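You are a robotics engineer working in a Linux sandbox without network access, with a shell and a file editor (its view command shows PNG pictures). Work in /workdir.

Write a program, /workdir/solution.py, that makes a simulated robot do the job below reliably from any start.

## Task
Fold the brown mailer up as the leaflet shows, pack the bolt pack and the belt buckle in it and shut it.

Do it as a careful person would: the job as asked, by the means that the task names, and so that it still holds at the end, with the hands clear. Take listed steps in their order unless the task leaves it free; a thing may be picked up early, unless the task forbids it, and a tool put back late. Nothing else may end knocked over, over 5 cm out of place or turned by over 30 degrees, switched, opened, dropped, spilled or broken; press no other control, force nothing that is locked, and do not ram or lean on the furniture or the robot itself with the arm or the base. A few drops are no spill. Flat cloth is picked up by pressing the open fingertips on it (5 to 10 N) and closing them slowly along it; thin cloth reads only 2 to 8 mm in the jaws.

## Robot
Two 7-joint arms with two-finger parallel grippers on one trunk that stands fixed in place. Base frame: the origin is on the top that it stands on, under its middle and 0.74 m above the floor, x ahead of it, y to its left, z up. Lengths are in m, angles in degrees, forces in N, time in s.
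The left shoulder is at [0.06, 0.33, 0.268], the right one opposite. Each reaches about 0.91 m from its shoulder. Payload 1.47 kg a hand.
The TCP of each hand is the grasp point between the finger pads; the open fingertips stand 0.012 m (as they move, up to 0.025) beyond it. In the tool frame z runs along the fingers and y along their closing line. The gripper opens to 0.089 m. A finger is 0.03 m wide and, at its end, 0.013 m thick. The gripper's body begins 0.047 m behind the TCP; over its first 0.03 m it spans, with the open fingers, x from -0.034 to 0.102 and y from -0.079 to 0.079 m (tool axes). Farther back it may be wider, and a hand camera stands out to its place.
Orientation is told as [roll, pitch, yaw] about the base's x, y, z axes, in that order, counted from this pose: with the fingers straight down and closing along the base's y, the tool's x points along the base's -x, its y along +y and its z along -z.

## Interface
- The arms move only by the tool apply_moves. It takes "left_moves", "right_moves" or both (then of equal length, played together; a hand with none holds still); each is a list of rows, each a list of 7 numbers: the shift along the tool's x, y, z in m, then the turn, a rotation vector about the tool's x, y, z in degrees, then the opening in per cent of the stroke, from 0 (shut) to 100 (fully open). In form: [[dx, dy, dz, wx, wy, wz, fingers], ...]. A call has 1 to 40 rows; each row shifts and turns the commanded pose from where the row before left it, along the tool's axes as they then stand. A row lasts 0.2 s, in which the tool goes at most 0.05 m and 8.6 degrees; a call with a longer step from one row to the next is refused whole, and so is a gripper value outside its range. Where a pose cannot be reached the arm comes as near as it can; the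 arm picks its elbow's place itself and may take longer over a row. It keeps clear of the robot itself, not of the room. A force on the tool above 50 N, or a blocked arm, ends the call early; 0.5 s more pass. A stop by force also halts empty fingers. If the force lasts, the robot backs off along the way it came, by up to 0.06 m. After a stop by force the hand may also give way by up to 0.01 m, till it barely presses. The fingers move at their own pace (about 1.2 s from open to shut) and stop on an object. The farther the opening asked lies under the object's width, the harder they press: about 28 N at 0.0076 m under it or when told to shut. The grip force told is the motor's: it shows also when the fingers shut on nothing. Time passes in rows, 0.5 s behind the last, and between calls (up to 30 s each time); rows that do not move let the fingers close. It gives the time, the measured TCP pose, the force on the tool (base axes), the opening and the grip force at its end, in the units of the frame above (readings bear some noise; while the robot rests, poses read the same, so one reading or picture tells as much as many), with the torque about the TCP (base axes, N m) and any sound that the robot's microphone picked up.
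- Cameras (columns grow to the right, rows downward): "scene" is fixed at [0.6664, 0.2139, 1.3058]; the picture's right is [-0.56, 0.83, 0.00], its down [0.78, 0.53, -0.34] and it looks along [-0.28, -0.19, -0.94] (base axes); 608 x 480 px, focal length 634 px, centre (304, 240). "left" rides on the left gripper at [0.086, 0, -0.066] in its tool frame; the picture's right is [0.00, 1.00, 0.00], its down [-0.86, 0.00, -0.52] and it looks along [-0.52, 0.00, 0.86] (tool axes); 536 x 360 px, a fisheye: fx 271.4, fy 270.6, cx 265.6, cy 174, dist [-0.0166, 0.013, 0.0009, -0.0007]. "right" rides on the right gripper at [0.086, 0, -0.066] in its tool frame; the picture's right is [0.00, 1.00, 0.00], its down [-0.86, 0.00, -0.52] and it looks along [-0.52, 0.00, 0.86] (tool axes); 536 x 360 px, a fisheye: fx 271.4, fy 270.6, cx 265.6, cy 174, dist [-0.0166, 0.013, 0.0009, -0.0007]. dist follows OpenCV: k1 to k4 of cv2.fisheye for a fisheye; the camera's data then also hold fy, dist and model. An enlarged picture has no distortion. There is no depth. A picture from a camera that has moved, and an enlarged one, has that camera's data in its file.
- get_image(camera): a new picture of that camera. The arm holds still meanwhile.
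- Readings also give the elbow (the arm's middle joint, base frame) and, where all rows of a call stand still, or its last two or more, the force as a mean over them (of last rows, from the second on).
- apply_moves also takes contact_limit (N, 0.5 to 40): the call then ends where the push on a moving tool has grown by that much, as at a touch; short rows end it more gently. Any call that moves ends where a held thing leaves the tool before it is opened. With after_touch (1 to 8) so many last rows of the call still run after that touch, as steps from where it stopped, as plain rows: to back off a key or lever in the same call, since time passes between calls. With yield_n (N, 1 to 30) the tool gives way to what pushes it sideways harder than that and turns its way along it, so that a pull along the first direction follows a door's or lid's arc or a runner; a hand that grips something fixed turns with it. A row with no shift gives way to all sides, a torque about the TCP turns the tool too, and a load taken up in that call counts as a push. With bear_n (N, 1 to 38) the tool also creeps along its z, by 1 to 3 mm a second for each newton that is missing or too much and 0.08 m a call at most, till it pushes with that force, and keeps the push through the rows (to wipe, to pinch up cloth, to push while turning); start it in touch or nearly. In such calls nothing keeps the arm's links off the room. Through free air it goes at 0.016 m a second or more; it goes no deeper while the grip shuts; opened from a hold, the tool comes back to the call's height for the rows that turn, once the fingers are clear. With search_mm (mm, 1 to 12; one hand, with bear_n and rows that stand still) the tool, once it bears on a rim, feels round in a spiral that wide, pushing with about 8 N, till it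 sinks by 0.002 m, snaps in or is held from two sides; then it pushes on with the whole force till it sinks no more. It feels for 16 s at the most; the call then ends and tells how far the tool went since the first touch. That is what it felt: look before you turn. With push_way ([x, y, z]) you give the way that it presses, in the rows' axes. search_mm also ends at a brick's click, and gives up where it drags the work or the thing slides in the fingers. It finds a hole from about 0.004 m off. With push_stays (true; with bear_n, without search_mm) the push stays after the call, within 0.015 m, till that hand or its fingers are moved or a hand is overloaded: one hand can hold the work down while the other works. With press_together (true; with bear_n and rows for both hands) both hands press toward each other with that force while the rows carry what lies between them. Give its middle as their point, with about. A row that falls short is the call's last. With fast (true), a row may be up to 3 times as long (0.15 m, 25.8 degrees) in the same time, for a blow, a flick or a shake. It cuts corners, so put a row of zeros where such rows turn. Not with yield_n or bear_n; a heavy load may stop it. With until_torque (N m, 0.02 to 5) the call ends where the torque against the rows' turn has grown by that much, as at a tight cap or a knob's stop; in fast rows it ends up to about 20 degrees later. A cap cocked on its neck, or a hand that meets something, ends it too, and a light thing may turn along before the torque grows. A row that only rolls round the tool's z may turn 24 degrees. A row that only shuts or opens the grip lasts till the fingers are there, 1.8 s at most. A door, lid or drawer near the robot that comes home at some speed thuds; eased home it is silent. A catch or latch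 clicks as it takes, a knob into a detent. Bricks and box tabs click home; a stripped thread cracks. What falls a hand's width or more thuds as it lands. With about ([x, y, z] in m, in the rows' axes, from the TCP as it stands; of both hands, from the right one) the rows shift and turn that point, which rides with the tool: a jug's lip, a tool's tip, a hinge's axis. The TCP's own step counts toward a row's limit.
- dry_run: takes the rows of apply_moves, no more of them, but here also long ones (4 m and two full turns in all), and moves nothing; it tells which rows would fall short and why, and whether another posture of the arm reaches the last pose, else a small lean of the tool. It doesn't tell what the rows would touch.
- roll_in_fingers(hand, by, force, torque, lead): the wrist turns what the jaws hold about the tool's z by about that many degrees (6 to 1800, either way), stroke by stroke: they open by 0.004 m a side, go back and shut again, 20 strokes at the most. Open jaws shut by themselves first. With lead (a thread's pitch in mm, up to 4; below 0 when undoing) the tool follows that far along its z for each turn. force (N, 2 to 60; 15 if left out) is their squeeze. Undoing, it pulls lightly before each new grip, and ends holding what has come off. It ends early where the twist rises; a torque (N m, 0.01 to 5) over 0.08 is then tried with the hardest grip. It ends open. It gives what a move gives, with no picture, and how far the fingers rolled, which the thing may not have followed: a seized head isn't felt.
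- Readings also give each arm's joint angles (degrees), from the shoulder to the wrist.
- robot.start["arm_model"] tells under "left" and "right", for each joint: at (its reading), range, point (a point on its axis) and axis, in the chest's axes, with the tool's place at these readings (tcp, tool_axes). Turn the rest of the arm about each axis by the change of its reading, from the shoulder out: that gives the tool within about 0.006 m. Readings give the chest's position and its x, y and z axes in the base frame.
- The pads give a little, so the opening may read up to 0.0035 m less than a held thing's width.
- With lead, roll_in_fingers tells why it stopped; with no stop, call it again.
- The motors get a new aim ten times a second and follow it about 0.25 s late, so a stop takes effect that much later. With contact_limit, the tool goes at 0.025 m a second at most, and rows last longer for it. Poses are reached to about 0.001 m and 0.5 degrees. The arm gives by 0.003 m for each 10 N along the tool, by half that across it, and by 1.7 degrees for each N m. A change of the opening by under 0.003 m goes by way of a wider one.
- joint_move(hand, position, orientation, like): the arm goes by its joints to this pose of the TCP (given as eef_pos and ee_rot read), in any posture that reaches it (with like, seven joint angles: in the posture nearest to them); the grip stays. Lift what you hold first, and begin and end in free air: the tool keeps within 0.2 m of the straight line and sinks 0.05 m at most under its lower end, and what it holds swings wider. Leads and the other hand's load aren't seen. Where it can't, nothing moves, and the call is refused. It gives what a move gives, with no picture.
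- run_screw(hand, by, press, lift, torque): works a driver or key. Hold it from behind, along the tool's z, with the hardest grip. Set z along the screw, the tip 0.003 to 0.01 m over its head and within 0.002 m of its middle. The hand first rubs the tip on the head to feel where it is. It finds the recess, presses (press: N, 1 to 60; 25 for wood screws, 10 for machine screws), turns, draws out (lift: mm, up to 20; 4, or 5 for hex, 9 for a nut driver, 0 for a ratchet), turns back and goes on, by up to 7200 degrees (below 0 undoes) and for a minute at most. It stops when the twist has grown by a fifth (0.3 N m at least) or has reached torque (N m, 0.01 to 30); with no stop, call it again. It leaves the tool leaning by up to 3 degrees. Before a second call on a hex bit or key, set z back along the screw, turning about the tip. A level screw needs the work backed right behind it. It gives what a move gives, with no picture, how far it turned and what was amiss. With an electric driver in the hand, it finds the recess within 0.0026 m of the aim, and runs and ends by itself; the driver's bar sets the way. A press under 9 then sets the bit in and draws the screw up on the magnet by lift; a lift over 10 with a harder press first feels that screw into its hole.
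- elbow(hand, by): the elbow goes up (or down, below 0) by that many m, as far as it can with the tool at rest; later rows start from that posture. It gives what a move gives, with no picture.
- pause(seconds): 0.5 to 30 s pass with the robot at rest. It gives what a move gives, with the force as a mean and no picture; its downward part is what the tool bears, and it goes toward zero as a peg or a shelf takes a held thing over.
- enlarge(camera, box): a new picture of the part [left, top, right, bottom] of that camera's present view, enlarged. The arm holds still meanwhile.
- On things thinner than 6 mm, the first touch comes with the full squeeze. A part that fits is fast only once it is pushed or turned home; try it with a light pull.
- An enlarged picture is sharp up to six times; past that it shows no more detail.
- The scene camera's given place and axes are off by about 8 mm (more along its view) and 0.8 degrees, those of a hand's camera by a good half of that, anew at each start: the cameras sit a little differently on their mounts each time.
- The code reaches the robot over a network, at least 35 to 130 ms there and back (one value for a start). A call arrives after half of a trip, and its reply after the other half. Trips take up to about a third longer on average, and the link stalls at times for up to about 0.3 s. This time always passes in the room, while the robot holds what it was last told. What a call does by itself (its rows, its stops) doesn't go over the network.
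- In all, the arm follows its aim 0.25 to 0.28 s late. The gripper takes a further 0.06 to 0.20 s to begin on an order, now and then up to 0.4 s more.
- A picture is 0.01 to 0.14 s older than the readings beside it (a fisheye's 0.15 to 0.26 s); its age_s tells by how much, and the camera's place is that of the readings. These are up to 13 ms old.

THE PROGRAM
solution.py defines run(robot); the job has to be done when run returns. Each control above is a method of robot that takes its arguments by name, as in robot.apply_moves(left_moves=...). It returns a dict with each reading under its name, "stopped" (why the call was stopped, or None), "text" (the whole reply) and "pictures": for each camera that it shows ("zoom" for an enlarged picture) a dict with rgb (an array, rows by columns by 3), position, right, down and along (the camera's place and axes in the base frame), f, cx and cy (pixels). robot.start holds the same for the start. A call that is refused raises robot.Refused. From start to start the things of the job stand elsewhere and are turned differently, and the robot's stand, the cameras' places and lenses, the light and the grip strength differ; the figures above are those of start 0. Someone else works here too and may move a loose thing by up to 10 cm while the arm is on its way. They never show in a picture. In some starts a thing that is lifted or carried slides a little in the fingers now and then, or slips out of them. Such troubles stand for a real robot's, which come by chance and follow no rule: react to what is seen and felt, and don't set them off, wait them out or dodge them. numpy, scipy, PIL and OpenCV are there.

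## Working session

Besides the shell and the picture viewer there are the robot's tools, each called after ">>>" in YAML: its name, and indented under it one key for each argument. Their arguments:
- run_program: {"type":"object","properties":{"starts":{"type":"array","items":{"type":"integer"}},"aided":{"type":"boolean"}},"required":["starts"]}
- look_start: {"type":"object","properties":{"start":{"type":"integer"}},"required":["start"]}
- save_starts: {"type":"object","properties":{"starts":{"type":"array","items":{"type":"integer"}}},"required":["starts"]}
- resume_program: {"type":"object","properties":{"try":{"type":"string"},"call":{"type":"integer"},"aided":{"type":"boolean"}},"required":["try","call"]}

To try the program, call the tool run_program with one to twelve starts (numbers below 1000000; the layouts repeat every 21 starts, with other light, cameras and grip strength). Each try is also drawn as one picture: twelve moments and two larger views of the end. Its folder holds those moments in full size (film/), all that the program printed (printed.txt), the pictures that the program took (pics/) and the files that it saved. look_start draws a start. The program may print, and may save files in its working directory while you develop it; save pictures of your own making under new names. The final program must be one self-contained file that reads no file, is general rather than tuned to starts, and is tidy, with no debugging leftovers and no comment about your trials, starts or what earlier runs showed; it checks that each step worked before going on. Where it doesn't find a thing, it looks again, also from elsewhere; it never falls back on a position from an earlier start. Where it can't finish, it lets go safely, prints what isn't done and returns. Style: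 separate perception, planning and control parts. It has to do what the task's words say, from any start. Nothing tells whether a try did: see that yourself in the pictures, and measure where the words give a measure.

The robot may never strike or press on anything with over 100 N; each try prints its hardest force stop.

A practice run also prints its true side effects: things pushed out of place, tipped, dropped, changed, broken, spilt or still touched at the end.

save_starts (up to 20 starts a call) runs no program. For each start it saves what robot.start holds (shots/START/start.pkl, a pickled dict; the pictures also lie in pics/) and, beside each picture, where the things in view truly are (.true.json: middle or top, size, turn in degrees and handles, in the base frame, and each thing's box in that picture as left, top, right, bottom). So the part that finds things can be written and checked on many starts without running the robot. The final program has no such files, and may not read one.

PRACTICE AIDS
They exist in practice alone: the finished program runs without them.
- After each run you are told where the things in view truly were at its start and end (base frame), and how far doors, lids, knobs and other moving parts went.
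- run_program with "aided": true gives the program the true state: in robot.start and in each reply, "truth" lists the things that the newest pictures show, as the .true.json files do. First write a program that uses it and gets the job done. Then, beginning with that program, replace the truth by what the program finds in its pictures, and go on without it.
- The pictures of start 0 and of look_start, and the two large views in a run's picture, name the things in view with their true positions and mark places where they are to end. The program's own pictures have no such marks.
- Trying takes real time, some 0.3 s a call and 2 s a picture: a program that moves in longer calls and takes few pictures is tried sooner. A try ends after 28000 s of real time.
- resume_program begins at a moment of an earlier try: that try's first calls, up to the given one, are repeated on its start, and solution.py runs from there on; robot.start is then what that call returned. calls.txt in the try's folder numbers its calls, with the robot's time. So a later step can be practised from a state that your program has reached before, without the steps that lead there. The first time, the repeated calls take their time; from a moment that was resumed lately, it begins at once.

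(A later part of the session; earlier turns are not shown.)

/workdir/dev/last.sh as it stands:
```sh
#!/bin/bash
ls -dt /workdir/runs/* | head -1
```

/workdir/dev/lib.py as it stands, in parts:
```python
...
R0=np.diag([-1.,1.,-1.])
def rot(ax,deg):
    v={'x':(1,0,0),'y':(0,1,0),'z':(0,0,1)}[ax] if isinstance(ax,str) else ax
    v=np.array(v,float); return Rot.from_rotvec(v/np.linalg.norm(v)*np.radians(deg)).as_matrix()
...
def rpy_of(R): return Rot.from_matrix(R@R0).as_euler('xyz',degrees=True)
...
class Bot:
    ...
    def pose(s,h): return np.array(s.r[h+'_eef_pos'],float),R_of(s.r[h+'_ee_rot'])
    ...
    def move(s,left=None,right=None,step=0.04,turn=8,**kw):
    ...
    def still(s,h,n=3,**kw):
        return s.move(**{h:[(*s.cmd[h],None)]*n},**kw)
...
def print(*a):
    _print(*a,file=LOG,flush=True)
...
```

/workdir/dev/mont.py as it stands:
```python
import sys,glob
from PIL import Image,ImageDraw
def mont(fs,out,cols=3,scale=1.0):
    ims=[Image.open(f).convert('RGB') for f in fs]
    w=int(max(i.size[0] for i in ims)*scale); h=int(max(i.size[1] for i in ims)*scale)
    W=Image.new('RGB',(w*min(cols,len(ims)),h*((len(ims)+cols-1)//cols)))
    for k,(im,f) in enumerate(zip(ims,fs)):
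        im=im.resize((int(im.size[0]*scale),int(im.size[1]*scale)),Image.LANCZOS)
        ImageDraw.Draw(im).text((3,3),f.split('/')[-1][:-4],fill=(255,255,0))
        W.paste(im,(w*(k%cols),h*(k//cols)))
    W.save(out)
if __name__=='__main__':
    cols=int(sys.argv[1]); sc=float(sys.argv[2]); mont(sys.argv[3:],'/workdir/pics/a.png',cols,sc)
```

```bash
cd /workdir; d=$(dev/last.sh); cat $d/log.txt; python3 dev/mont.py 3 0.7 $d/pics/*zoom.png
```

```text
   ! the left forearm leant on something, up to 155 N | hardest press of base, trunk or arm so far: 135 N | stopped in row 5 (left hand): the arm was blocked (forearm on something outside); the commanded pose is now the measured one
   ! the left forearm leant on something, up to 32 N | hardest press of base, trunk or arm so far: 135 N
pin l t3.4 [0.3872 0.2671 0.291 ] [ -4.1   5.6 -27.1] err [-0.1 -0.1 -0.1] F [-0.7  0.1  1.1] w 0.0886 
pin r t3.4 [ 0.4289 -0.1049  0.2134] [ 2.9 -0.6 -6.2] err [0. 0. 0.] F [ 0.8 -0.2 -1.1] w 0.0 
[66.4, -34.8, -44.3, 126.9, -19.2, 85.7, -175.6] [28.0, -7.7, 2.4, 128.5, 2.7, 57.1, -144.8]
   ! the left forearm leant on something, up to 50 N | hardest press of base, trunk or arm so far: 135 N | stopped in row 2 (left hand): the arm was blocked (forearm on something outside); the commanded pose is now the measured one
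under l t4.3 [0.3881 0.2694 0.29  ] [ -3.6   5.8 -26.7] err [0. 0. 0.] F [-0.2  0.   0.1] w 0.0886 stopped in row 2 (
   ! the left forearm leant on something, up to 57 N | hardest press of base, trunk or arm so far: 135 N | stopped in row 3 (left hand): the arm was blocked (forearm on something outside); the commanded pose is now the measured one
5 [0.45 0.   1.6 ] M[0.238, 0.043, 0.002] y63.0 t0 
   ! the left forearm leant on something, up to 52 N | hardest press of base, trunk or arm so far: 135 N | stopped in row 2 (left hand): the arm was blocked (forearm on something outside); the commanded pose is now the measured one
10 [-0.26 -0.58 -0.5 ] M[0.238, 0.043, 0.002] y63.0 t0 
   ! the left forearm leant on something, up to 42 N | hardest press of base, trunk or arm so far: 135 N | stopped in row 2 (left hand): the arm was blocked (forearm on something outside); the commanded pose is now the measured one
20 [-0.22 -1.12 -0.1 ] M[0.238, 0.043, 0.002] y63.0 t0 
   ! the left forearm leant on something, up to 45 N | hardest press of base, trunk or arm so far: 135 N | stopped in row 2 (left hand): the arm was blocked (forearm on something outside); the commanded pose is now the measured one
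  back M[0.238, 0.043, 0.002] y63.0 t0 
  5s M[0.238, 0.043, 0.002] y63.0 t0 
   ! the left forearm leant on something, up to 48 N | hardest press of base, trunk or arm so far: 135 N | stopped in row 2 (left hand): the arm was blocked (forearm on something outside); the commanded pose is now the measured one
30 [ 0.63  0.09 -0.1 ] M[0.238, 0.043, 0.002] y63.0 t0 
   ! the left forearm leant on something, up to 46 N | hardest press of base, trunk or arm so far: 135 N | stopped in row 2 (left hand): the arm was blocked (forearm on something outside); the commanded pose is now the measured one
40 [0.31 0.72 1.1 ] M[0.238, 0.043, 0.002] y63.0 t0 
   ! the left forearm leant on something, up to 51 N | hardest press of base, trunk or arm so far: 135 N | stopped in row 2 (left hand): the arm was blocked (forearm on something outside); the commanded pose is now the measured one
  back M[0.238, 0.043, 0.002] y63.0 t0 
  5s M[0.238, 0.043, 0.002] y63.0 t0 
   ! the left forearm leant on something, up to 49 N | hardest press of base, trunk or arm so far: 135 N | stopped in row 2 (left hand): the arm was blocked (forearm on something outside); the commanded pose is now the measured one
50 [-0.93 -0.59  1.1 ] M[0.238, 0.043, 0.002] y63.0 t0 
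   ! the left forearm leant on something, up to 49 N | hardest press of base, trunk or arm so far: 135 N | stopped in row 2 (left hand): the arm was blocked (forearm on something outside); the commanded pose is now the measured one
60 [-0.98 -0.28  0.8 ] M[0.238, 0.043, 0.002] y63.0 t0 
   ! the left forearm leant on something, up to 51 N | hardest press of base, trunk or arm so far: 135 N | stopped in row 2 (left hand): the arm was blocked (forearm on something outside); the commanded pose is now the measured one
  back M[0.238, 0.043, 0.002] y63.0 t0 
  5s M[0.238, 0.043, 0.002] y63.0 t0 
   ! the left forearm leant on something, up to 46 N | hardest press of base, trunk or arm so far: 135 N | stopped in row 2 (left hand): the arm was blocked (forearm on something outside); the commanded pose is now the measured one
75 [-0.08 -0.72  0.6 ] M[0.238, 0.043, 0.002] y63.0 t0 
   ! the left forearm leant on something, up to 44 N | hardest press of base, trunk or arm so far: 135 N | stopped in row 2 (left hand): the arm was blocked (forearm on something outside); the commanded pose is now the measured one
90 [ 0.   -0.22  0.1 ] M[0.238, 0.043, 0.002] y63.0 t0 
   ! the left forearm leant on something, up to 51 N | hardest press of base, trunk or arm so far: 135 N | stopped in row 2 (left hand): the arm was blocked (forearm on something outside); the commanded pose is now the measured one
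  back M[0.238, 0.043, 0.002] y63.0 t0 
  5s M[0.238, 0.043, 0.002] y63.0 t0 
   ! the left forearm leant on something, up to 50 N | hardest press of base, trunk or arm so far: 135 N | stopped in row 2 (left hand): the arm was blocked (forearm on something outside); the commanded pose is now the measured one
105 [-1.07 -0.54  0.2 ] M[0.238, 0.043, 0.002] y63.0 t0 
   ! the left forearm leant on something, up to 48 N | hardest press of base, trunk or arm so far: 135 N | stopped in row 2 (left hand): the arm was blocked (forearm on something outside); the commanded pose is now the measured one
120 [-0.45 -0.23  0.4 ] M[0.238, 0.043, 0.002] y63.0 t0 
   ! the left forearm leant on something, up to 50 N | hardest press of base, trunk or arm so far: 135 N | stopped in row 2 (left hand): the arm was blocked (forearm on something outside); the commanded pose is now the measured one
  back M[0.238, 0.043, 0.002] y63.0 t0 
  5s M[0.238, 0.043, 0.002] y63.0 t0 
   ! the left forearm leant on something, up to 44 N | hardest press of base, trunk or arm so far: 135 N | stopped in row 2 (left hand): the arm was blocked (forearm on something outside); the commanded pose is now the measured one
140 [-1.6  -1.26  0.7 ] M[0.238, 0.043, 0.002] y63.0 t0 
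   ! the left forearm leant on something, up to 50 N | hardest press of base, trunk or arm so far: 135 N | stopped in row 2 (left hand): the arm was blocked (forearm on something outside); the commanded pose is now the measured one
  back M[0.238, 0.043, 0.002] y63.0 t0 
  5s M[0.238, 0.043, 0.002] y63.0 t0 
  30s M[0.238, 0.043, 0.002] y63.0 t0 
```

```bash
cd /workdir
cat > dev/kin.py <<'EOF'
import numpy as np
from scipy.spatial.transform import Rotation as Rot
PTS=np.array([[0,0,0],[0,0,0],[0,0,.293],[.0525,0,.293],[-.025,0,.6355],[-.025,0,.6355],[-.101,0,.7325]])
TCP0=np.array([-.101,0,.8825]); RT0=np.diag([-1.,-1.,1.])
LO=np.array([-175,-116,-175,-3,-175,-95,-175.]); HI=np.array([175,118,175,181,175,178,175.])
BASE={'left':np.array([.06,.33,.268]),'right':np.array([.06,-.33,.268])}
def frames(h,q):
    """(R,t) of each link such that world = R@zero_point+t"""
    sg=-1 if h=='left' else 1
    R=np.eye(3); t=BASE[h].copy(); out=[(R,t)]
    for i in range(7):
        a=np.radians(q[i]); 
        if i%2==0: a*=sg; c,s=np.cos(a),np.sin(a); Q=np.array([[c,-s,0],[s,c,0],[0,0,1]])
        else: c,s=np.cos(a),np.sin(a); Q=np.array([[c,0,s],[0,1,0],[-s,0,c]])
        t=t+R@(PTS[i]-Q@PTS[i]); R=R@Q; out.append((R,t))
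    return out
def fk(h,q):
    R,t=frames(h,q)[-1]; return R@TCP0+t,R@RT0
CORNER={0:(.36,.49),1:(.31,.39),3:(.31,.39),6:(.31,.39),5:(.36,.39),10:(.36,.39),**{k:(.36,.44) for k in(2,4,7,8,18)},**{k:(.36,.49) for k in(13,15,16)},**{k:(.36,.54) for k in(9,11,12,14,17,19)}}
EOF
python3 - <<'EOF'
import sys; sys.path.insert(0,'/workdir/dev')
from kin import *
import pickle
from PIL import Image,ImageDraw
for i in (0,12):
    s=pickle.load(open(f'/workdir/shots/{i}/start.pkl','rb'))
    for h in('left','right'): print(fk(h,s[h+'_joint angles'])[0],s[h+'_eef_pos'])
W=Image.new('RGB',(608*3,480*2))
for k,i in enumerate((3,4,7,14,12,18)):
    im=Image.open(f'/workdir/shots/{i}/pics/000_scene.png').convert('RGB'); d=ImageDraw.Draw(im)
    p=pickle.load(open(f'/workdir/shots/{i}/start.pkl','rb'))['pictures']['scene']
    def pr(X):
        v=np.array(X)-p['position']; z=v@p['along']; return (p['cx']+p['f']*(v@p['right'])/z,p['cy']+p['f']*(v@p['down'])/z)
    xe,ye=CORNER[i]
    d.line([pr((xe,-.5,0)),pr((xe,ye,0)),pr((xe-.7,ye,0))],fill=(255,0,0))
    for z in np.arange(-.4,.8,.1):
        x,y=pr((xe-.2,ye+.04,z)); d.ellipse([x-2,y-2,x+2,y+2],fill=(0,255,0)); d.text((x+3,y),'%.1f'%z,fill=(0,255,0))
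    W.paste(im,(608*(k%3),480*(k//3)))
W.save('/workdir/pics/a.png')
EOF
```

```text
[0.40590741 0.22223966 0.27943939] [0.4061, 0.2224, 0.2796]
[ 0.43504643 -0.15725501  0.23415169] [0.4351, -0.1579, 0.2342]
[0.25707502 0.80718859 0.33147145] [0.2567, 0.8073, 0.3314]
[0.39098062 0.03093519 0.33307294] [0.3905, 0.0314, 0.3335]
```

View /workdir/pics/a.png

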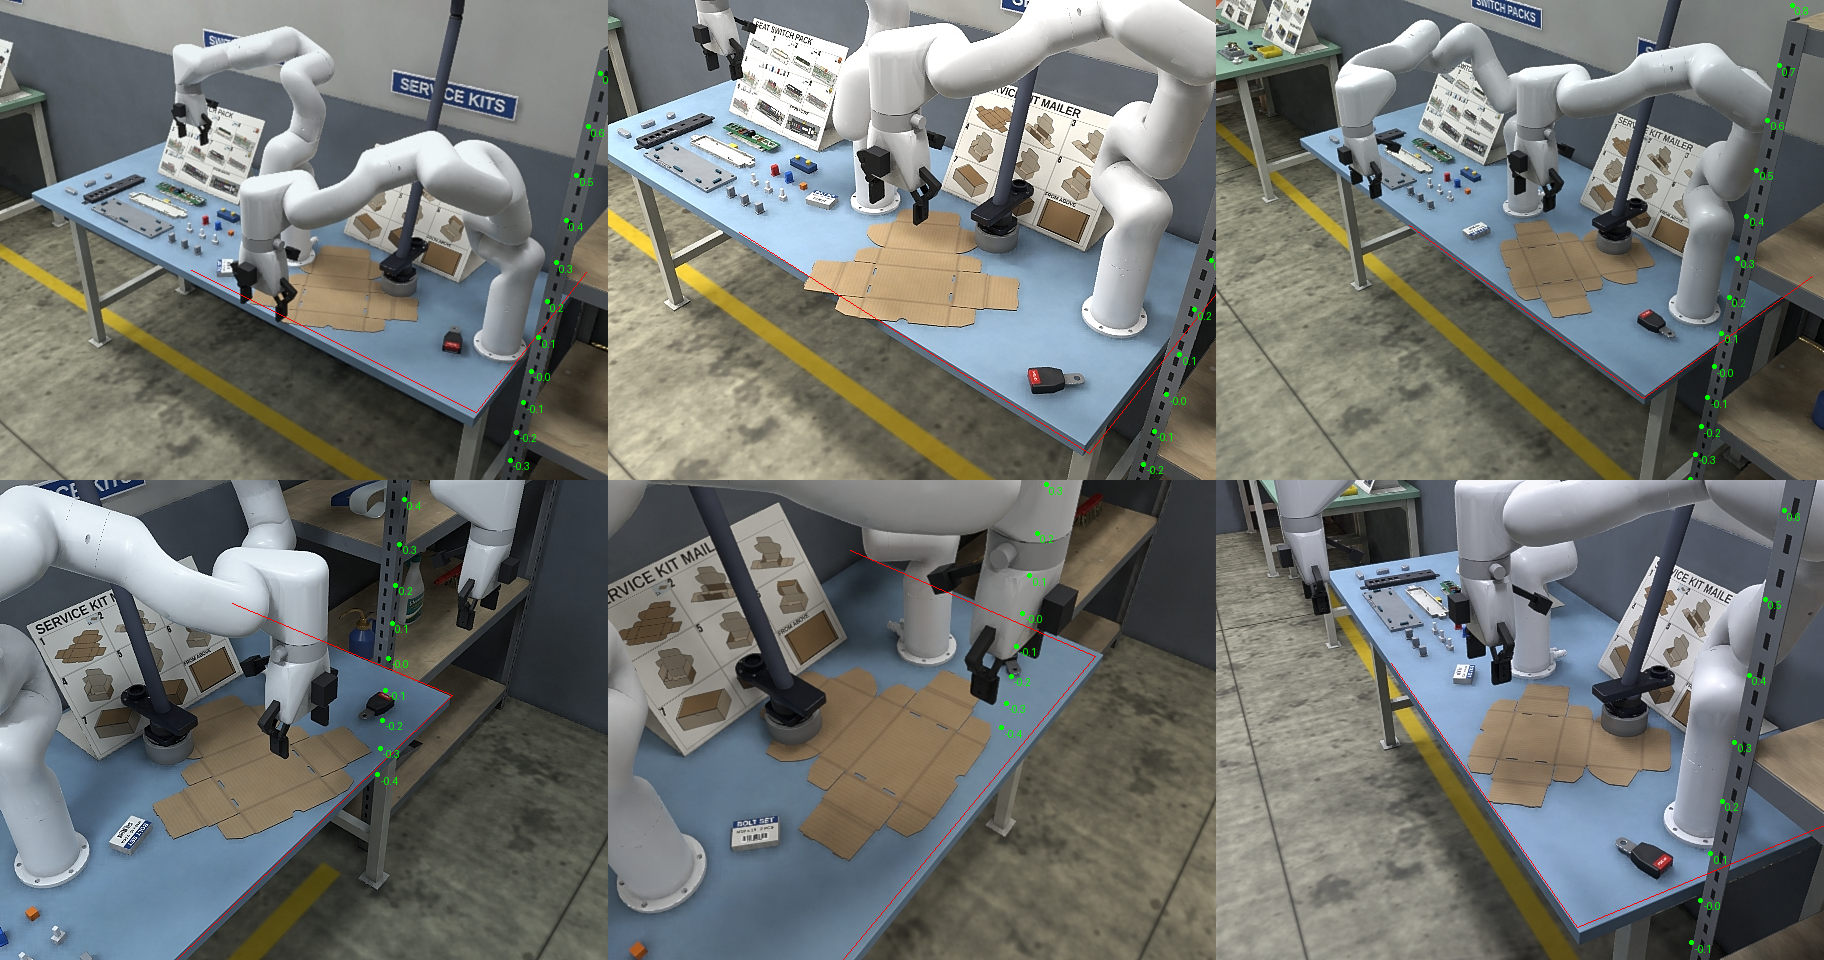

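>>> save_starts:
  starts: [20,21,22,23,24,25,26,27,28,29,30,31,32,33,34,35,36,37,38,39]

```text
shots/20: start.pkl, pics/000_scene.true.json, pics/000_right.true.json, pics/000_left.true.json
shots/21: start.pkl, pics/000_scene.true.json, pics/000_right.true.json, pics/000_left.true.json
shots/22: start.pkl, pics/000_scene.true.json, pics/000_right.true.json, pics/000_left.true.json
shots/23: start.pkl, pics/000_scene.true.json, pics/000_right.true.json, pics/000_left.true.json
shots/24: start.pkl, pics/000_scene.true.json, pics/000_right.true.json, pics/000_left.true.json
shots/25: start.pkl, pics/000_scene.true.json, pics/000_right.true.json, pics/000_left.true.json
shots/26: start.pkl, pics/000_scene.true.json, pics/000_right.true.json, pics/000_left.true.json
shots/27: start.pkl, pics/000_scene.true.json, pics/000_right.true.json, pics/000_left.true.json
shots/28: start.pkl, pics/000_scene.true.json, pics/000_right.true.json, pics/000_left.true.json
shots/29: start.pkl, pics/000_scene.true.json, pics/000_right.true.json, pics/000_left.true.json
shots/30: start.pkl, pics/000_scene.true.json, pics/000_right.true.json, pics/000_left.true.json
shots/31: start.pkl, pics/000_scene.true.json, pics/000_right.true.json, pics/000_left.true.json
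shots/32: start.pkl, pics/000_scene.true.json, pics/000_right.true.json, pics/000_left.true.json
shots/33: start.pkl, pics/000_scene.true.json, pics/000_right.true.json, pics/000_left.true.json
shots/34: start.pkl, pics/000_scene.true.json, pics/000_right.true.json, pics/000_left.true.json
shots/35: start.pkl, pics/000_scene.true.json, pics/000_right.true.json, pics/000_left.true.json
shots/36: start.pkl, pics/000_scene.true.json, pics/000_right.true.json, pics/000_left.true.json
shots/37: start.pkl, pics/000_scene.true.json, pics/000_right.true.json, pics/000_left.true.json
shots/38: start.pkl, pics/000_scene.true.json, pics/000_right.true.json, pics/000_left.true.json
shots/39: start.pkl, pics/000_scene.true.json, pics/000_right.true.json, pics/000_left.true.json
```

```bash
cd /workdir; cat > dev/carve.py <<'EOF'
import sys; sys.path.insert(0,'/workdir/dev')
from kin import *
import pickle,cv2
g=0.006
X,Y,Z=np.meshgrid(np.arange(-.2,.16,g),np.arange(-.15,.15,g),np.arange(-.12,.9,g),indexing='ij')
P=np.stack([X,Y,Z],-1)
rng={1:(-.12,.1),2:(-.1,.24),3:(.14,.4),4:(.2,.55),5:(.45,.72),6:(.55,.78),7:(.7,.9)}
hit={k:np.zeros(X.shape) for k in rng}; tot={k:np.zeros(X.shape) for k in rng}
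for i in range(40):
    s=pickle.load(open(f'/workdir/shots/{i}/start.pkl','rb')); p=s['pictures']['scene']
    if i>=20: print(i,np.round(p['position'],2),end='; ')
    im=cv2.GaussianBlur(p['rgb'],(3,3),0).astype(float)
    top=im.reshape(-1,3); br=top.sum(1); wb=top[br>np.percentile(br,93)].mean(0); im=im/wb
    mx=im.max(-1); mn=im.min(-1)
    white=((mx-mn)<0.16*mx)&(mx>0.5)
    for h in('left','right'):
        F=frames(h,s[h+'_joint angles'])
        for k,(a,b) in rng.items():
            sel=(Z>=a)&(Z<=b); W=P[sel]@F[k][0].T+F[k][1]-p['position']; z=W@p['along']
            u=np.round(p['cx']+p['f']*(W@p['right'])/z).astype(int); v=np.round(p['cy']+p['f']*(W@p['down'])/z).astype(int)
            ok=(z>0.1)&(u>=0)&(u<608)&(v>=0)&(v<480)
            hit[k][sel]+=ok*white[np.clip(v,0,479),np.clip(u,0,607)]; tot[k][sel]+=ok
import PIL.Image,PIL.ImageDraw
cols=[]
for k in rng:
    f=hit[k]/np.maximum(tot[k],1)*(tot[k]>12)
    a=f.max(1).T[::-1]; b=f.max(0).T[::-1]
    cols.append(np.hstack([a,np.ones((a.shape[0],1)),b,np.ones((a.shape[0],1))]))
im=np.hstack(cols[1:6]); im=np.clip((im-0.6)/0.35,0,1)*255
im=cv2.cvtColor(cv2.resize(im.astype('u1'),None,fx=3,fy=3,interpolation=0),cv2.COLOR_GRAY2BGR)
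w=cols[0].shape[1]*3
for c in range(5):
    for x in(-.1,0,.1): im[::4,c*w+int((x+.2)/g*3)]=(0,0,255)
    for y in(-.1,0,.1): im[::4,c*w+(X.shape[0]+1)*3+int((y+.15)/g*3)]=(0,255,0)
for z in np.arange(-.1,.9,.1):
    r=int((.9-z)/g*3); im[r,::4]=(255,100,0); cv2.putText(im,'%.1f'%z,(0,r),0,.4,(0,255,255))
cv2.imwrite('/workdir/pics/a.png',im)
EOF
python3 dev/carve.py
```

```text
20 [ 0.76 -0.38  0.65]; 21 [ 0.81 -0.84  0.83]; 22 [ 0.56 -0.21  1.46]; 23 [0.48 0.65 0.66]; 24 [1.14 0.89 1.07]; 25 [ 0.4  -0.31  1.18]; 26 [0.46 0.57 0.66]; 27 [ 0.68 -0.22  1.38]; 28 [0.69 0.61 0.63]; 29 [0.47 0.62 0.75]; 30 [0.38 0.02 1.09]; 31 [0.65 0.96 0.79]; 32 [ 0.87 -0.63  0.88]; 33 [0.44 0.2  1.14]; 34 [ 0.6  -0.53  0.75]; 35 [ 0.43 -0.08  1.06]; 36 [ 0.59 -0.69  0.63]; 37 [ 1.02 -0.67  0.94]; 38 [0.44 0.46 1.18]; 39 [0.78 0.87 0.87]; 
```

View /workdir/pics/a.png

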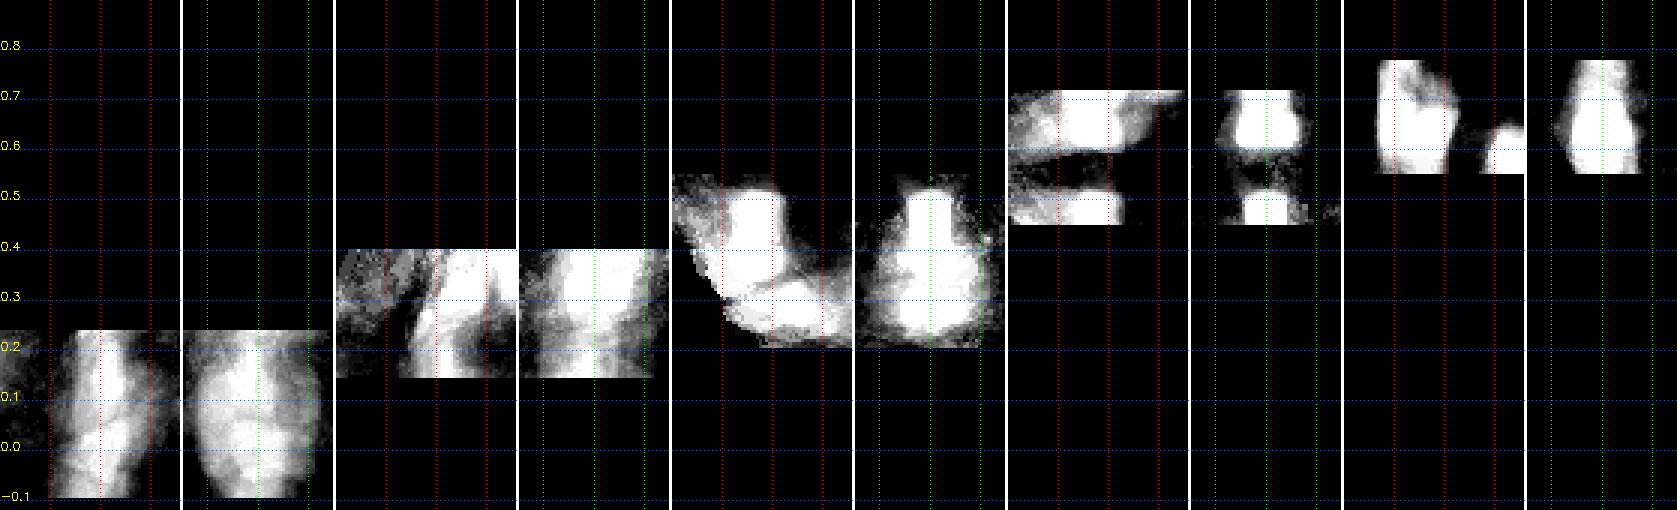

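```bash
cd /workdir; sed -i "s/W=P\[sel\]@F\[k\]\[0\].T/W=(P[sel]*[1,-1 if h=='left' else 1,1])@F[k][0].T/; s/(im-0.6)\/0.35/(im-0.75)\/0.22/; s/    if i>=20: print.*//" dev/carve.py; python3 dev/carve.py
```

```text
(no output)
```

View /workdir/pics/a.png

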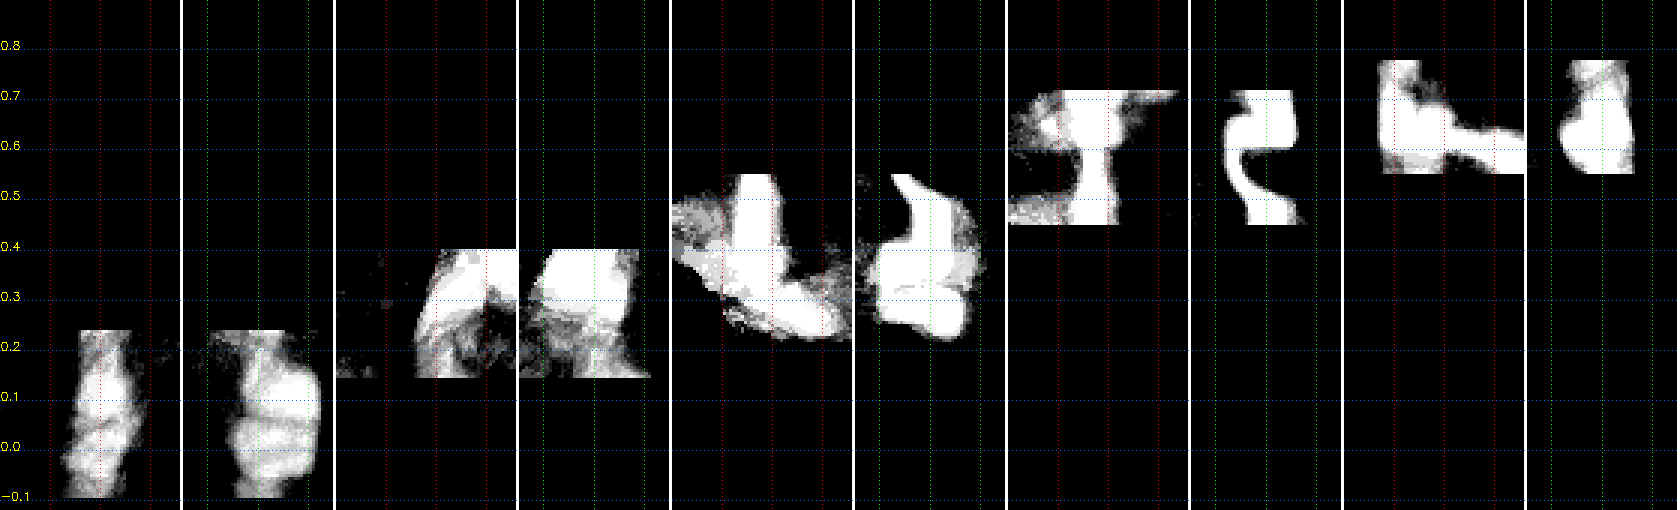

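```bash
cd /workdir; cat >> dev/kin.py <<'EOF'
SPH=np.array([[0,0,0,-.22,.052],[0,0,0,-.15,.048],[1,0,0,-.07,.047],[1,0,0,0,.047],[1,0,.03,0,.047],
[2,0,.08,0,.047],[2,0,.085,.06,.042],[2,0,.075,.11,.047],[2,0,.03,.14,.045],[2,0,0,.17,.045],
[3,0,0,.21,.042],[3,.025,.005,.255,.043],[3,.0525,.02,.293,.045],[3,.0525,-.02,.293,.045],
[4,.0525,-.065,.293,.045],[4,.015,-.067,.33,.042],[4,-.02,-.06,.375,.045],[4,-.025,-.02,.4,.042],[4,-.025,0,.44,.04],[4,-.025,0,.48,.04],
[5,-.025,-.01,.5,.04],[5,-.025,-.045,.54,.032],[5,-.025,-.058,.59,.03],[5,-.025,-.045,.6355,.04],
[6,-.025,.015,.6355,.042],[6,-.06,.01,.6355,.042],[6,-.101,0,.625,.042],[6,-.101,0,.68,.04],[6,-.101,0,.73,.04]])
# tool frame spheres
TSP=np.array([[0,0,-.115,.04],[0,.022,-.075,.032],[0,-.022,-.075,.032],[0,.07,-.053,.014],[0,-.07,-.053,.014],[0,.055,-.07,.014],[0,-.055,-.07,.014],
[.088,0,-.07,.018],[.06,0,-.095,.012],[-.058,0,-.1,.025],[0,0,-.03,.025],[0,0,.005,.018]])
def spheres(h,q):
    F=frames(h,q); m=np.array([1,-1 if h=='left' else 1,1])
    C=[F[int(s[0])][0]@(s[1:4]*m)+F[int(s[0])][1] for s in SPH]
    p,R=fk(h,q)
    return np.vstack([C,TSP[:,:3]@R.T+p]),np.r_[SPH[:,4],TSP[:,3]]
def boxdist(C,lo,hi):
    return np.linalg.norm(np.maximum(np.maximum(np.array(lo)-C,C-np.array(hi)),0),axis=-1)
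def post(xe,ye): return (xe-.235,ye+.03,-1),(xe-.195,ye+.07,2)
EOF
python3 - <<'EOF'
import sys; sys.path.insert(0,'/workdir/dev')
from kin import *
import pickle
from PIL import Image,ImageDraw
for st,q in((8,[42.1,-21,-7,126.3,-2.9,74.8,-153.1]),(11,[66.4,-34.8,-44.3,126.9,-19.2,85.7,-175.6]),(12,[47.3,-24.8,-100.2,94,-24.4,82.2,129.7])):
    C,r=spheres('left',q); d=boxdist(C,*post(*CORNER[st]))-r; k=d.argmin(); print('hit',st,round(d[k],3),k,np.round(C[k]-[*CORNER[st],0],3))
for i in range(20):
    s=pickle.load(open(f'/workdir/shots/{i}/start.pkl','rb'))
    C,r=spheres('left',s['left_joint angles']); d=boxdist(C,*post(*CORNER[i]))-r; print(i,round(d.min(),3),end='; ')
s=pickle.load(open(f'/workdir/shots/20/start.pkl','rb')); print(s['left_eef_pos'],s['right_eef_pos'])
print([pickle.load(open(f'/workdir/shots/{i}/start.pkl','rb'))['left_eef_pos'] for i in (0,21,1,22,12,33)])
W=Image.new('RGB',(608*3,480))
for k,i in enumerate((24,37,30)):
    im=Image.open(f'/workdir/shots/{i}/pics/000_scene.png').convert('RGB'); d=ImageDraw.Draw(im)
    s=pickle.load(open(f'/workdir/shots/{i}/start.pkl','rb')); p=s['pictures']['scene']
    def pr(X):
        v=np.array(X)-p['position']; z=v@p['along']; return (p['cx']+p['f']*(v@p['right'])/z,p['cy']+p['f']*(v@p['down'])/z,z)
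    for h in('left','right'):
        for c,r in zip(*spheres(h,s[h+'_joint angles'])):
            x,y,z=pr(c); rr=r*p['f']/z; d.ellipse([x-rr,y-rr,x+rr,y+rr],outline=(255,0,0))
    lo,hi=post(*CORNER[i-21])
    for x in(lo[0],hi[0]):
        for y in(lo[1],hi[1]): d.line([pr((x,y,-.3))[:2],pr((x,y,.6))[:2]],fill=(0,255,0))
    W.paste(im,(608*k,0))
W.save('/workdir/pics/a.png')
EOF
```

```text
hit 8 0.031 15 [-0.261 -0.039  0.584]
hit 11 0.015 15 [-0.249 -0.025  0.531]
hit 12 -0.012 19 [-0.251  0.092  0.574]
0 0.056; 1 0.039; 2 0.069; 3 0.039; 4 0.052; 5 0.029; 6 0.039; 7 0.036; 8 0.025; 9 0.107; 10 0.028; 11 0.059; 12 -0.005; 13 0.057; 14 0.136; 15 0.079; 16 0.006; 17 0.041; 18 0.032; 19 0.02; [0.1195, 0.7261, 0.3892] [0.4963, -0.0127, 0.2685]
[[0.4061, 0.2224, 0.2796], [0.4049, 0.224, 0.2607], [0.3904, -0.0324, 0.3356], [0.5213, -0.0293, 0.2798], [0.2567, 0.8073, 0.3314], [0.2566, 0.8073, 0.2816]]
```

View /workdir/pics/a.png

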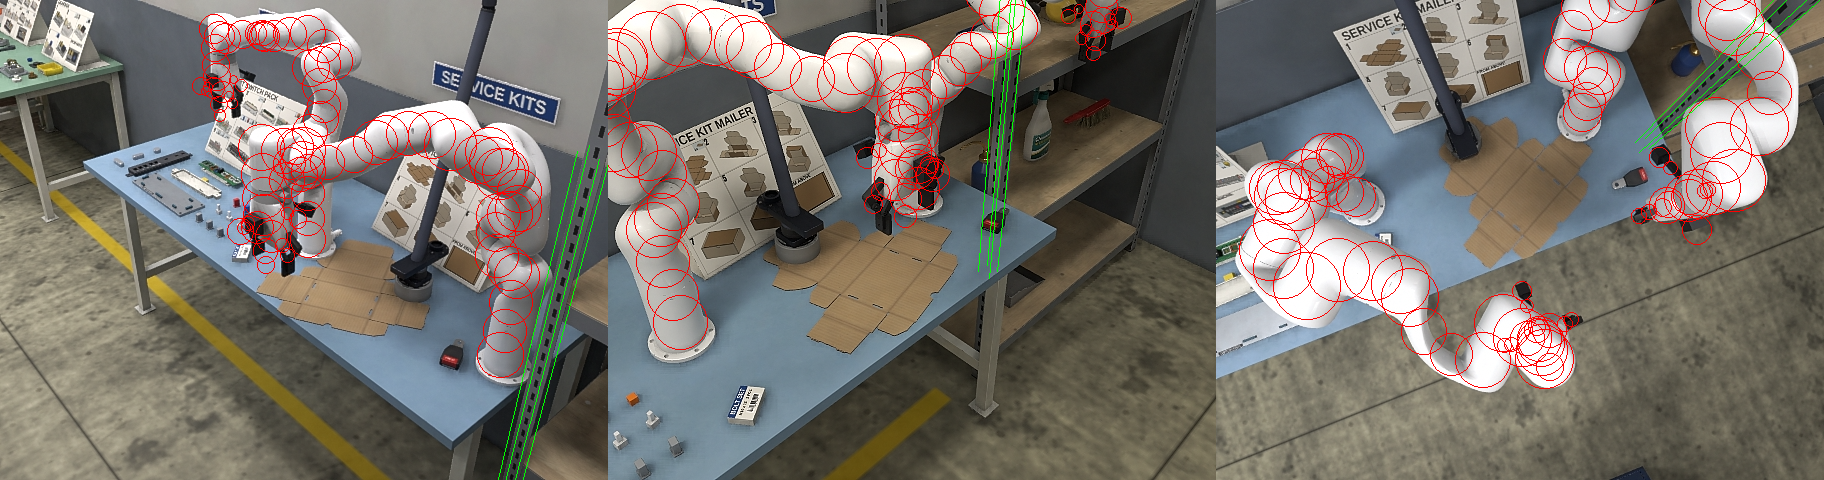

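```bash
cd /workdir; sed -i 's/\[4,.0525,-.065,.293,.045\],\[4,.015,-.067,.33,.042\],\[4,-.02,-.06,.375,.045\]/[4,.0525,-.085,.293,.048],[4,.015,-.09,.33,.048],[4,-.02,-.08,.37,.048]/; s/def post(xe,ye): .*/def post(xe,ye): return (xe-.235,ye+.02,-1),(xe-.2,ye+.06,2)/' dev/kin.py
cat >> dev/kin.py <<'EOF'
def jac(h,q):
    F=frames(h,q); sg=-1 if h=='left' else 1
    p=F[-1][0]@TCP0+F[-1][1]; J=np.zeros((6,7))
    for i in range(7):
        R,t=F[i]; a=R[:,2]*sg if i%2==0 else R[:,1]
        d=p-(R@PTS[i]+t)
        J[:3,i]=a[1]*d[2]-a[2]*d[1],a[2]*d[0]-a[0]*d[2],a[0]*d[1]-a[1]*d[0]; J[3:,i]=a
    return p,F[-1][0]@RT0,J
def ik(h,p,R,q,it=60,lock=None):
    q=np.array(q,float)
    for _ in range(it):
        P,Q,J=jac(h,q)
        if lock is not None: J[:,lock]=0
        e=np.r_[p-P,Rot.from_matrix(R@Q.T).as_rotvec()]
        if np.abs(e).max()<1e-5: return q,True
        W=np.array([1,1,1,.3,.3,.3])[:,None]; J=J*W; e=e*W[:,0]
        dq=J.T@np.linalg.solve(J@J.T+1e-5*np.eye(6),e)
        q=np.clip(q+np.degrees(dq*min(1,0.3/np.abs(dq).max())),LO,HI)
    return q,False
EOF
cat > dev/e4.py <<'EOF'
def run(robot):
    b=Bot(robot)
    qs=lambda h:np.array(b.r[h+'_joint angles'])
    def mv(h,p,R,g=None,**k):
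        q=qs(h); p0,R0_=b.cmd[h]; rv=Rot.from_matrix(R0_.T@R).as_rotvec()
        for f in np.linspace(0,1,20): q,_=ik(h,p0+(np.array(p)-p0)*f,R0_@Rot.from_rotvec(rv*f).as_matrix(),q)
        b.move(**{h:[(p,R,g)]},**k); print('mv',qs(h),'minnorm',np.round(q,1))
    def jm(h,p,R,like):
        t=b.r['t']
        try: b.r=robot.joint_move(hand=h,position=list(map(float,p)),orientation=list(map(float,rpy_of(R))),like=list(map(float,like)))
        except robot.Refused as e: print('refused',e); return
        b.cmd[h]=b.pose(h); print('jm',qs(h),np.round(like,1),round(b.r['t']-t,1),[l for l in b.r['text'].split('\n') if not l.startswith(('t:','left_','right_','chest'))])
    h='right'; R=rot('z',180)@R0; p=np.array([0.35,-0.1,0.2])
    q,ok=ik(h,p,R,[0,0,40,120,0,60,0],lock=2); jm(h,p,R,q)
    for i in range(2): b.still(h,10); print('still',qs(h))
    mv(h,[0.3,0.0,0.1],R); mv(h,[0.3,-0.1,0.1],R); mv(h,[0.3,0.0,0.1],R);mv(h,[0.3,-0.1,0.1],R,step=0.005)
    mv(h,[0.3,-0.1,0.1],rot('x',30)@R); mv(h,[0.3,-0.1,0.1],rot('y',30)@R); mv(h,[0.3,-0.1,0.1],rot('y',-30)@R); mv(h,[0.3,-0.1,0.1],R)
    mv(h,[0.3,-0.1,0.1],rot('z',80)@R); mv(h,[0.3,-0.1,0.1],rot('z',120)@R);  mv(h,[0.3,-0.1,0.1],R); mv(h,[0.3,-0.1,0.1],rot('z',-90)@R); mv(h,[0.4,-0.2,0.3],R)
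    h='left'; p=np.array([0.4,0.2,0.3])
    q,ok=ik(h,p,R,[0,0,20,120,0,60,0],lock=2); jm(h,p,R,q)
EOF
cat dev/kin.py dev/lib.py dev/e4.py > solution.py
```

```text
(no output)
```

>>> run_program:
  starts: [33]

```text
start 33: the program ran to its end; ended at 42 s after 17 calls; force stops 0; side effects: none; picture: runs/012_start33/film.png
truly, at the start (base frame, m): brown mailer middle [0.198, 0.073, 0.002], turned 95.0 degrees; bolt pack middle [0.123, -0.202, 0.009], turned 47.0 degrees; brown mailer inside top [0.194, 0.072, 0.003], turned 95.0 degrees; belt buckle middle [0.222, 0.397, 0.011], turned 142.0 degrees; brown mailer left front ear middle [0.294, -0.035, 0.002], turned to -0.0 degrees (shut 90.0, open 0.0); brown mailer front wall middle [0.286, 0.08, 0.002], turned to 0.0 degrees (shut 90.0, open 0.0); brown mailer right front ear middle [0.275, 0.194, 0.002], turned to -0.0 degrees (shut 90.0, open 0.0); brown mailer left outer wall middle [0.209, -0.052, 0.002], turned to -0.0 degrees (shut 90.0, open 0.0); brown mailer left wall top middle [0.212, -0.087, 0.002], turned to 0.0 degrees (shut 90.0, open 0.0); brown mailer left inner wall middle [0.214, -0.121, 0.002], turned to 0.0 degrees (shut 90.0, open 0.0)
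truly, at the end (base frame, m): brown mailer middle [0.198, 0.073, 0.002], turned 95.0 degrees; bolt pack middle [0.123, -0.202, 0.009], turned 47.0 degrees; brown mailer inside top [0.194, 0.072, 0.003], turned 95.0 degrees; belt buckle middle [0.222, 0.397, 0.011], turned 142.0 degrees; brown mailer left front ear middle [0.294, -0.035, 0.002], turned to -0.0 degrees (shut 90.0, open 0.0); brown mailer left inner wall middle [0.214, -0.121, 0.002], turned to 0.0 degrees (shut 90.0, open 0.0); brown mailer left wall top middle [0.212, -0.087, 0.002], turned to 0.0 degrees (shut 90.0, open 0.0); memory key middle [0.28, -0.419, 0.014], turned 82.0 degrees; brown mailer left outer wall middle [0.209, -0.052, 0.002], turned to -0.0 degrees (shut 90.0, open 0.0); switch slider middle [0.205, -0.419, 0.017], turned 102.0 degrees; memory key middle [0.28, -0.477, 0.014], turned 86.0 degrees; brown mailer front wall middle [0.286, 0.08, 0.002], turned to 0.0 degrees (shut 90.0, open 0.0); brown mailer left back ear middle [0.121, -0.049, 0.002], turned to 0.0 degrees (shut 90.0, open 0.0); switch slider middle [0.205, -0.477, 0.017], turned 96.0 degrees
truly, parts that move: brown mailer left front ear turns from 90 (shut) to 0 (open) degrees: -0 at the start, -0 to -0 on the way, -0 at the end; brown mailer front wall turns from 90 (shut) to 0 (open) degrees: 0 at the start, 0 to 0 on the way, 0 at the end; brown mailer right front ear turns from 90 (shut) to 0 (open) degrees: -0 at the start, -0 to -0 on the way, -0 at the end; brown mailer left outer wall turns from 90 (shut) to 0 (open) degrees: -0 at the start, -0 to -0 on the way, -0 at the end; brown mailer left wall top turns from 90 (shut) to 0 (open) degrees: 0 at the start, 0 to 0 on the way, 0 at the end; brown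 mailer left inner wall turns from 90 (shut) to 0 (open) degrees: 0 at the start, 0 to 0 on the way, 0 at the end; brown mailer left back ear turns from 90 (shut) to 0 (open) degrees: 0 at the start, 0 to 0 on the way, 0 at the end; brown mailer back wall turns from 90 (shut) to 0 (open) degrees: -0 at the start, -0 to -0 on the way, -0 at the end
```

```bash
cd /workdir; d=$(dev/last.sh); cat $d/log.txt | cut -c1-600
```

```text
jm [ -4.5 -22.9  39.7 139.1  17.   60.   24.3] [ -4.7 -22.9  40.  138.9  16.8  60.1  24.5] 4.0 []
still [ -4.4 -22.9  39.7 139.   16.9  60.   24.2]
still [ -4.4 -22.9  39.7 139.   16.9  60.   24.2]
mv [ -6.    0.5  60.2 139.9  -1.   40.2  54.9] minnorm [ -6.6   0.4  60.6 140.1  -0.5  39.7  54.4]
mv [ -1.1 -19.3  46.8 154.1  21.2  41.4  27.8] minnorm [ -0.9 -19.3  46.7 154.2  21.4  41.4  27.7]
mv [ -7.2   0.7  61.2 140.1  -1.1  39.8  54.8] minnorm [ -7.3   0.4  61.3 140.1  -0.6  39.7  54.4]
mv [ -2.9 -19.5  48.7 153.9  21.9  41.6  27.3] minnorm [ -1.6 -19.6  47.4 154.2  21.8  41.5  27.4]
mv [ 14.3 -20.8  22.2 164.1  66.   34.7 -19.8] minnorm [ 13.6 -21.3  22.9 164.3  66.5  35.1 -19.9]
mv [  5.    6.1  28.8 133.4  14.3  67.2  25.7] minnorm [  4.9   5.9  28.9 133.7  14.7  67.2  25.4]
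mv [ 28.4 -22.8  23.2 167.8 -46.8  20.   93.9] minnorm [  5.8 -33.6  59.  170.8   7.2  13.7  56.8]
mv [ 49.3 -13.7  -5.7 154.8  -2.5  38.8  45.4] minnorm [ 50.2 -13.9  -6.7 154.9  -2.5  38.9  45.7]
mv [ 60.9 -14.2 -17.9 154.7  -7.3  39.1 -31.2] minnorm [ 59.7 -14.3 -16.6 154.9  -6.5  39.1 -31.4]
mv [ 65.3 -14.7 -22.4 154.9  -9.2  39.  -69.3] minnorm [ 66.4 -14.9 -23.6 154.8  -9.4  39.3 -69.2]
mv [ 49.7 -13.6  -6.2 154.7  -2.2  39.   45.1] minnorm [ 49.5 -13.9  -5.9 154.9  -2.3  38.9  45.5]
mv [ 39.  -13.5   4.9 154.7   1.6  38.9 132.5] minnorm [ 38.1 -13.9   5.9 154.9   2.2  38.9 132.1]
mv [ 45.3 -24.3 -20.2 127.2  -8.4  75.7  28.7] minnorm [ 46.2 -24.2 -20.9 126.9  -8.7  76.   29.1]
jm [-124.9   35.9   86.4   97.5  -36.2   86.2  131.4] [ -3.2 -24.   20.  126.9   8.3  76.   13.1] 1.3 ['the left forearm leant on something, up to 48 N', 'stops so far: 1', 'stopped (left hand): the arm was blocked (forearm on something outside); the commanded pose is now the measured one']
```

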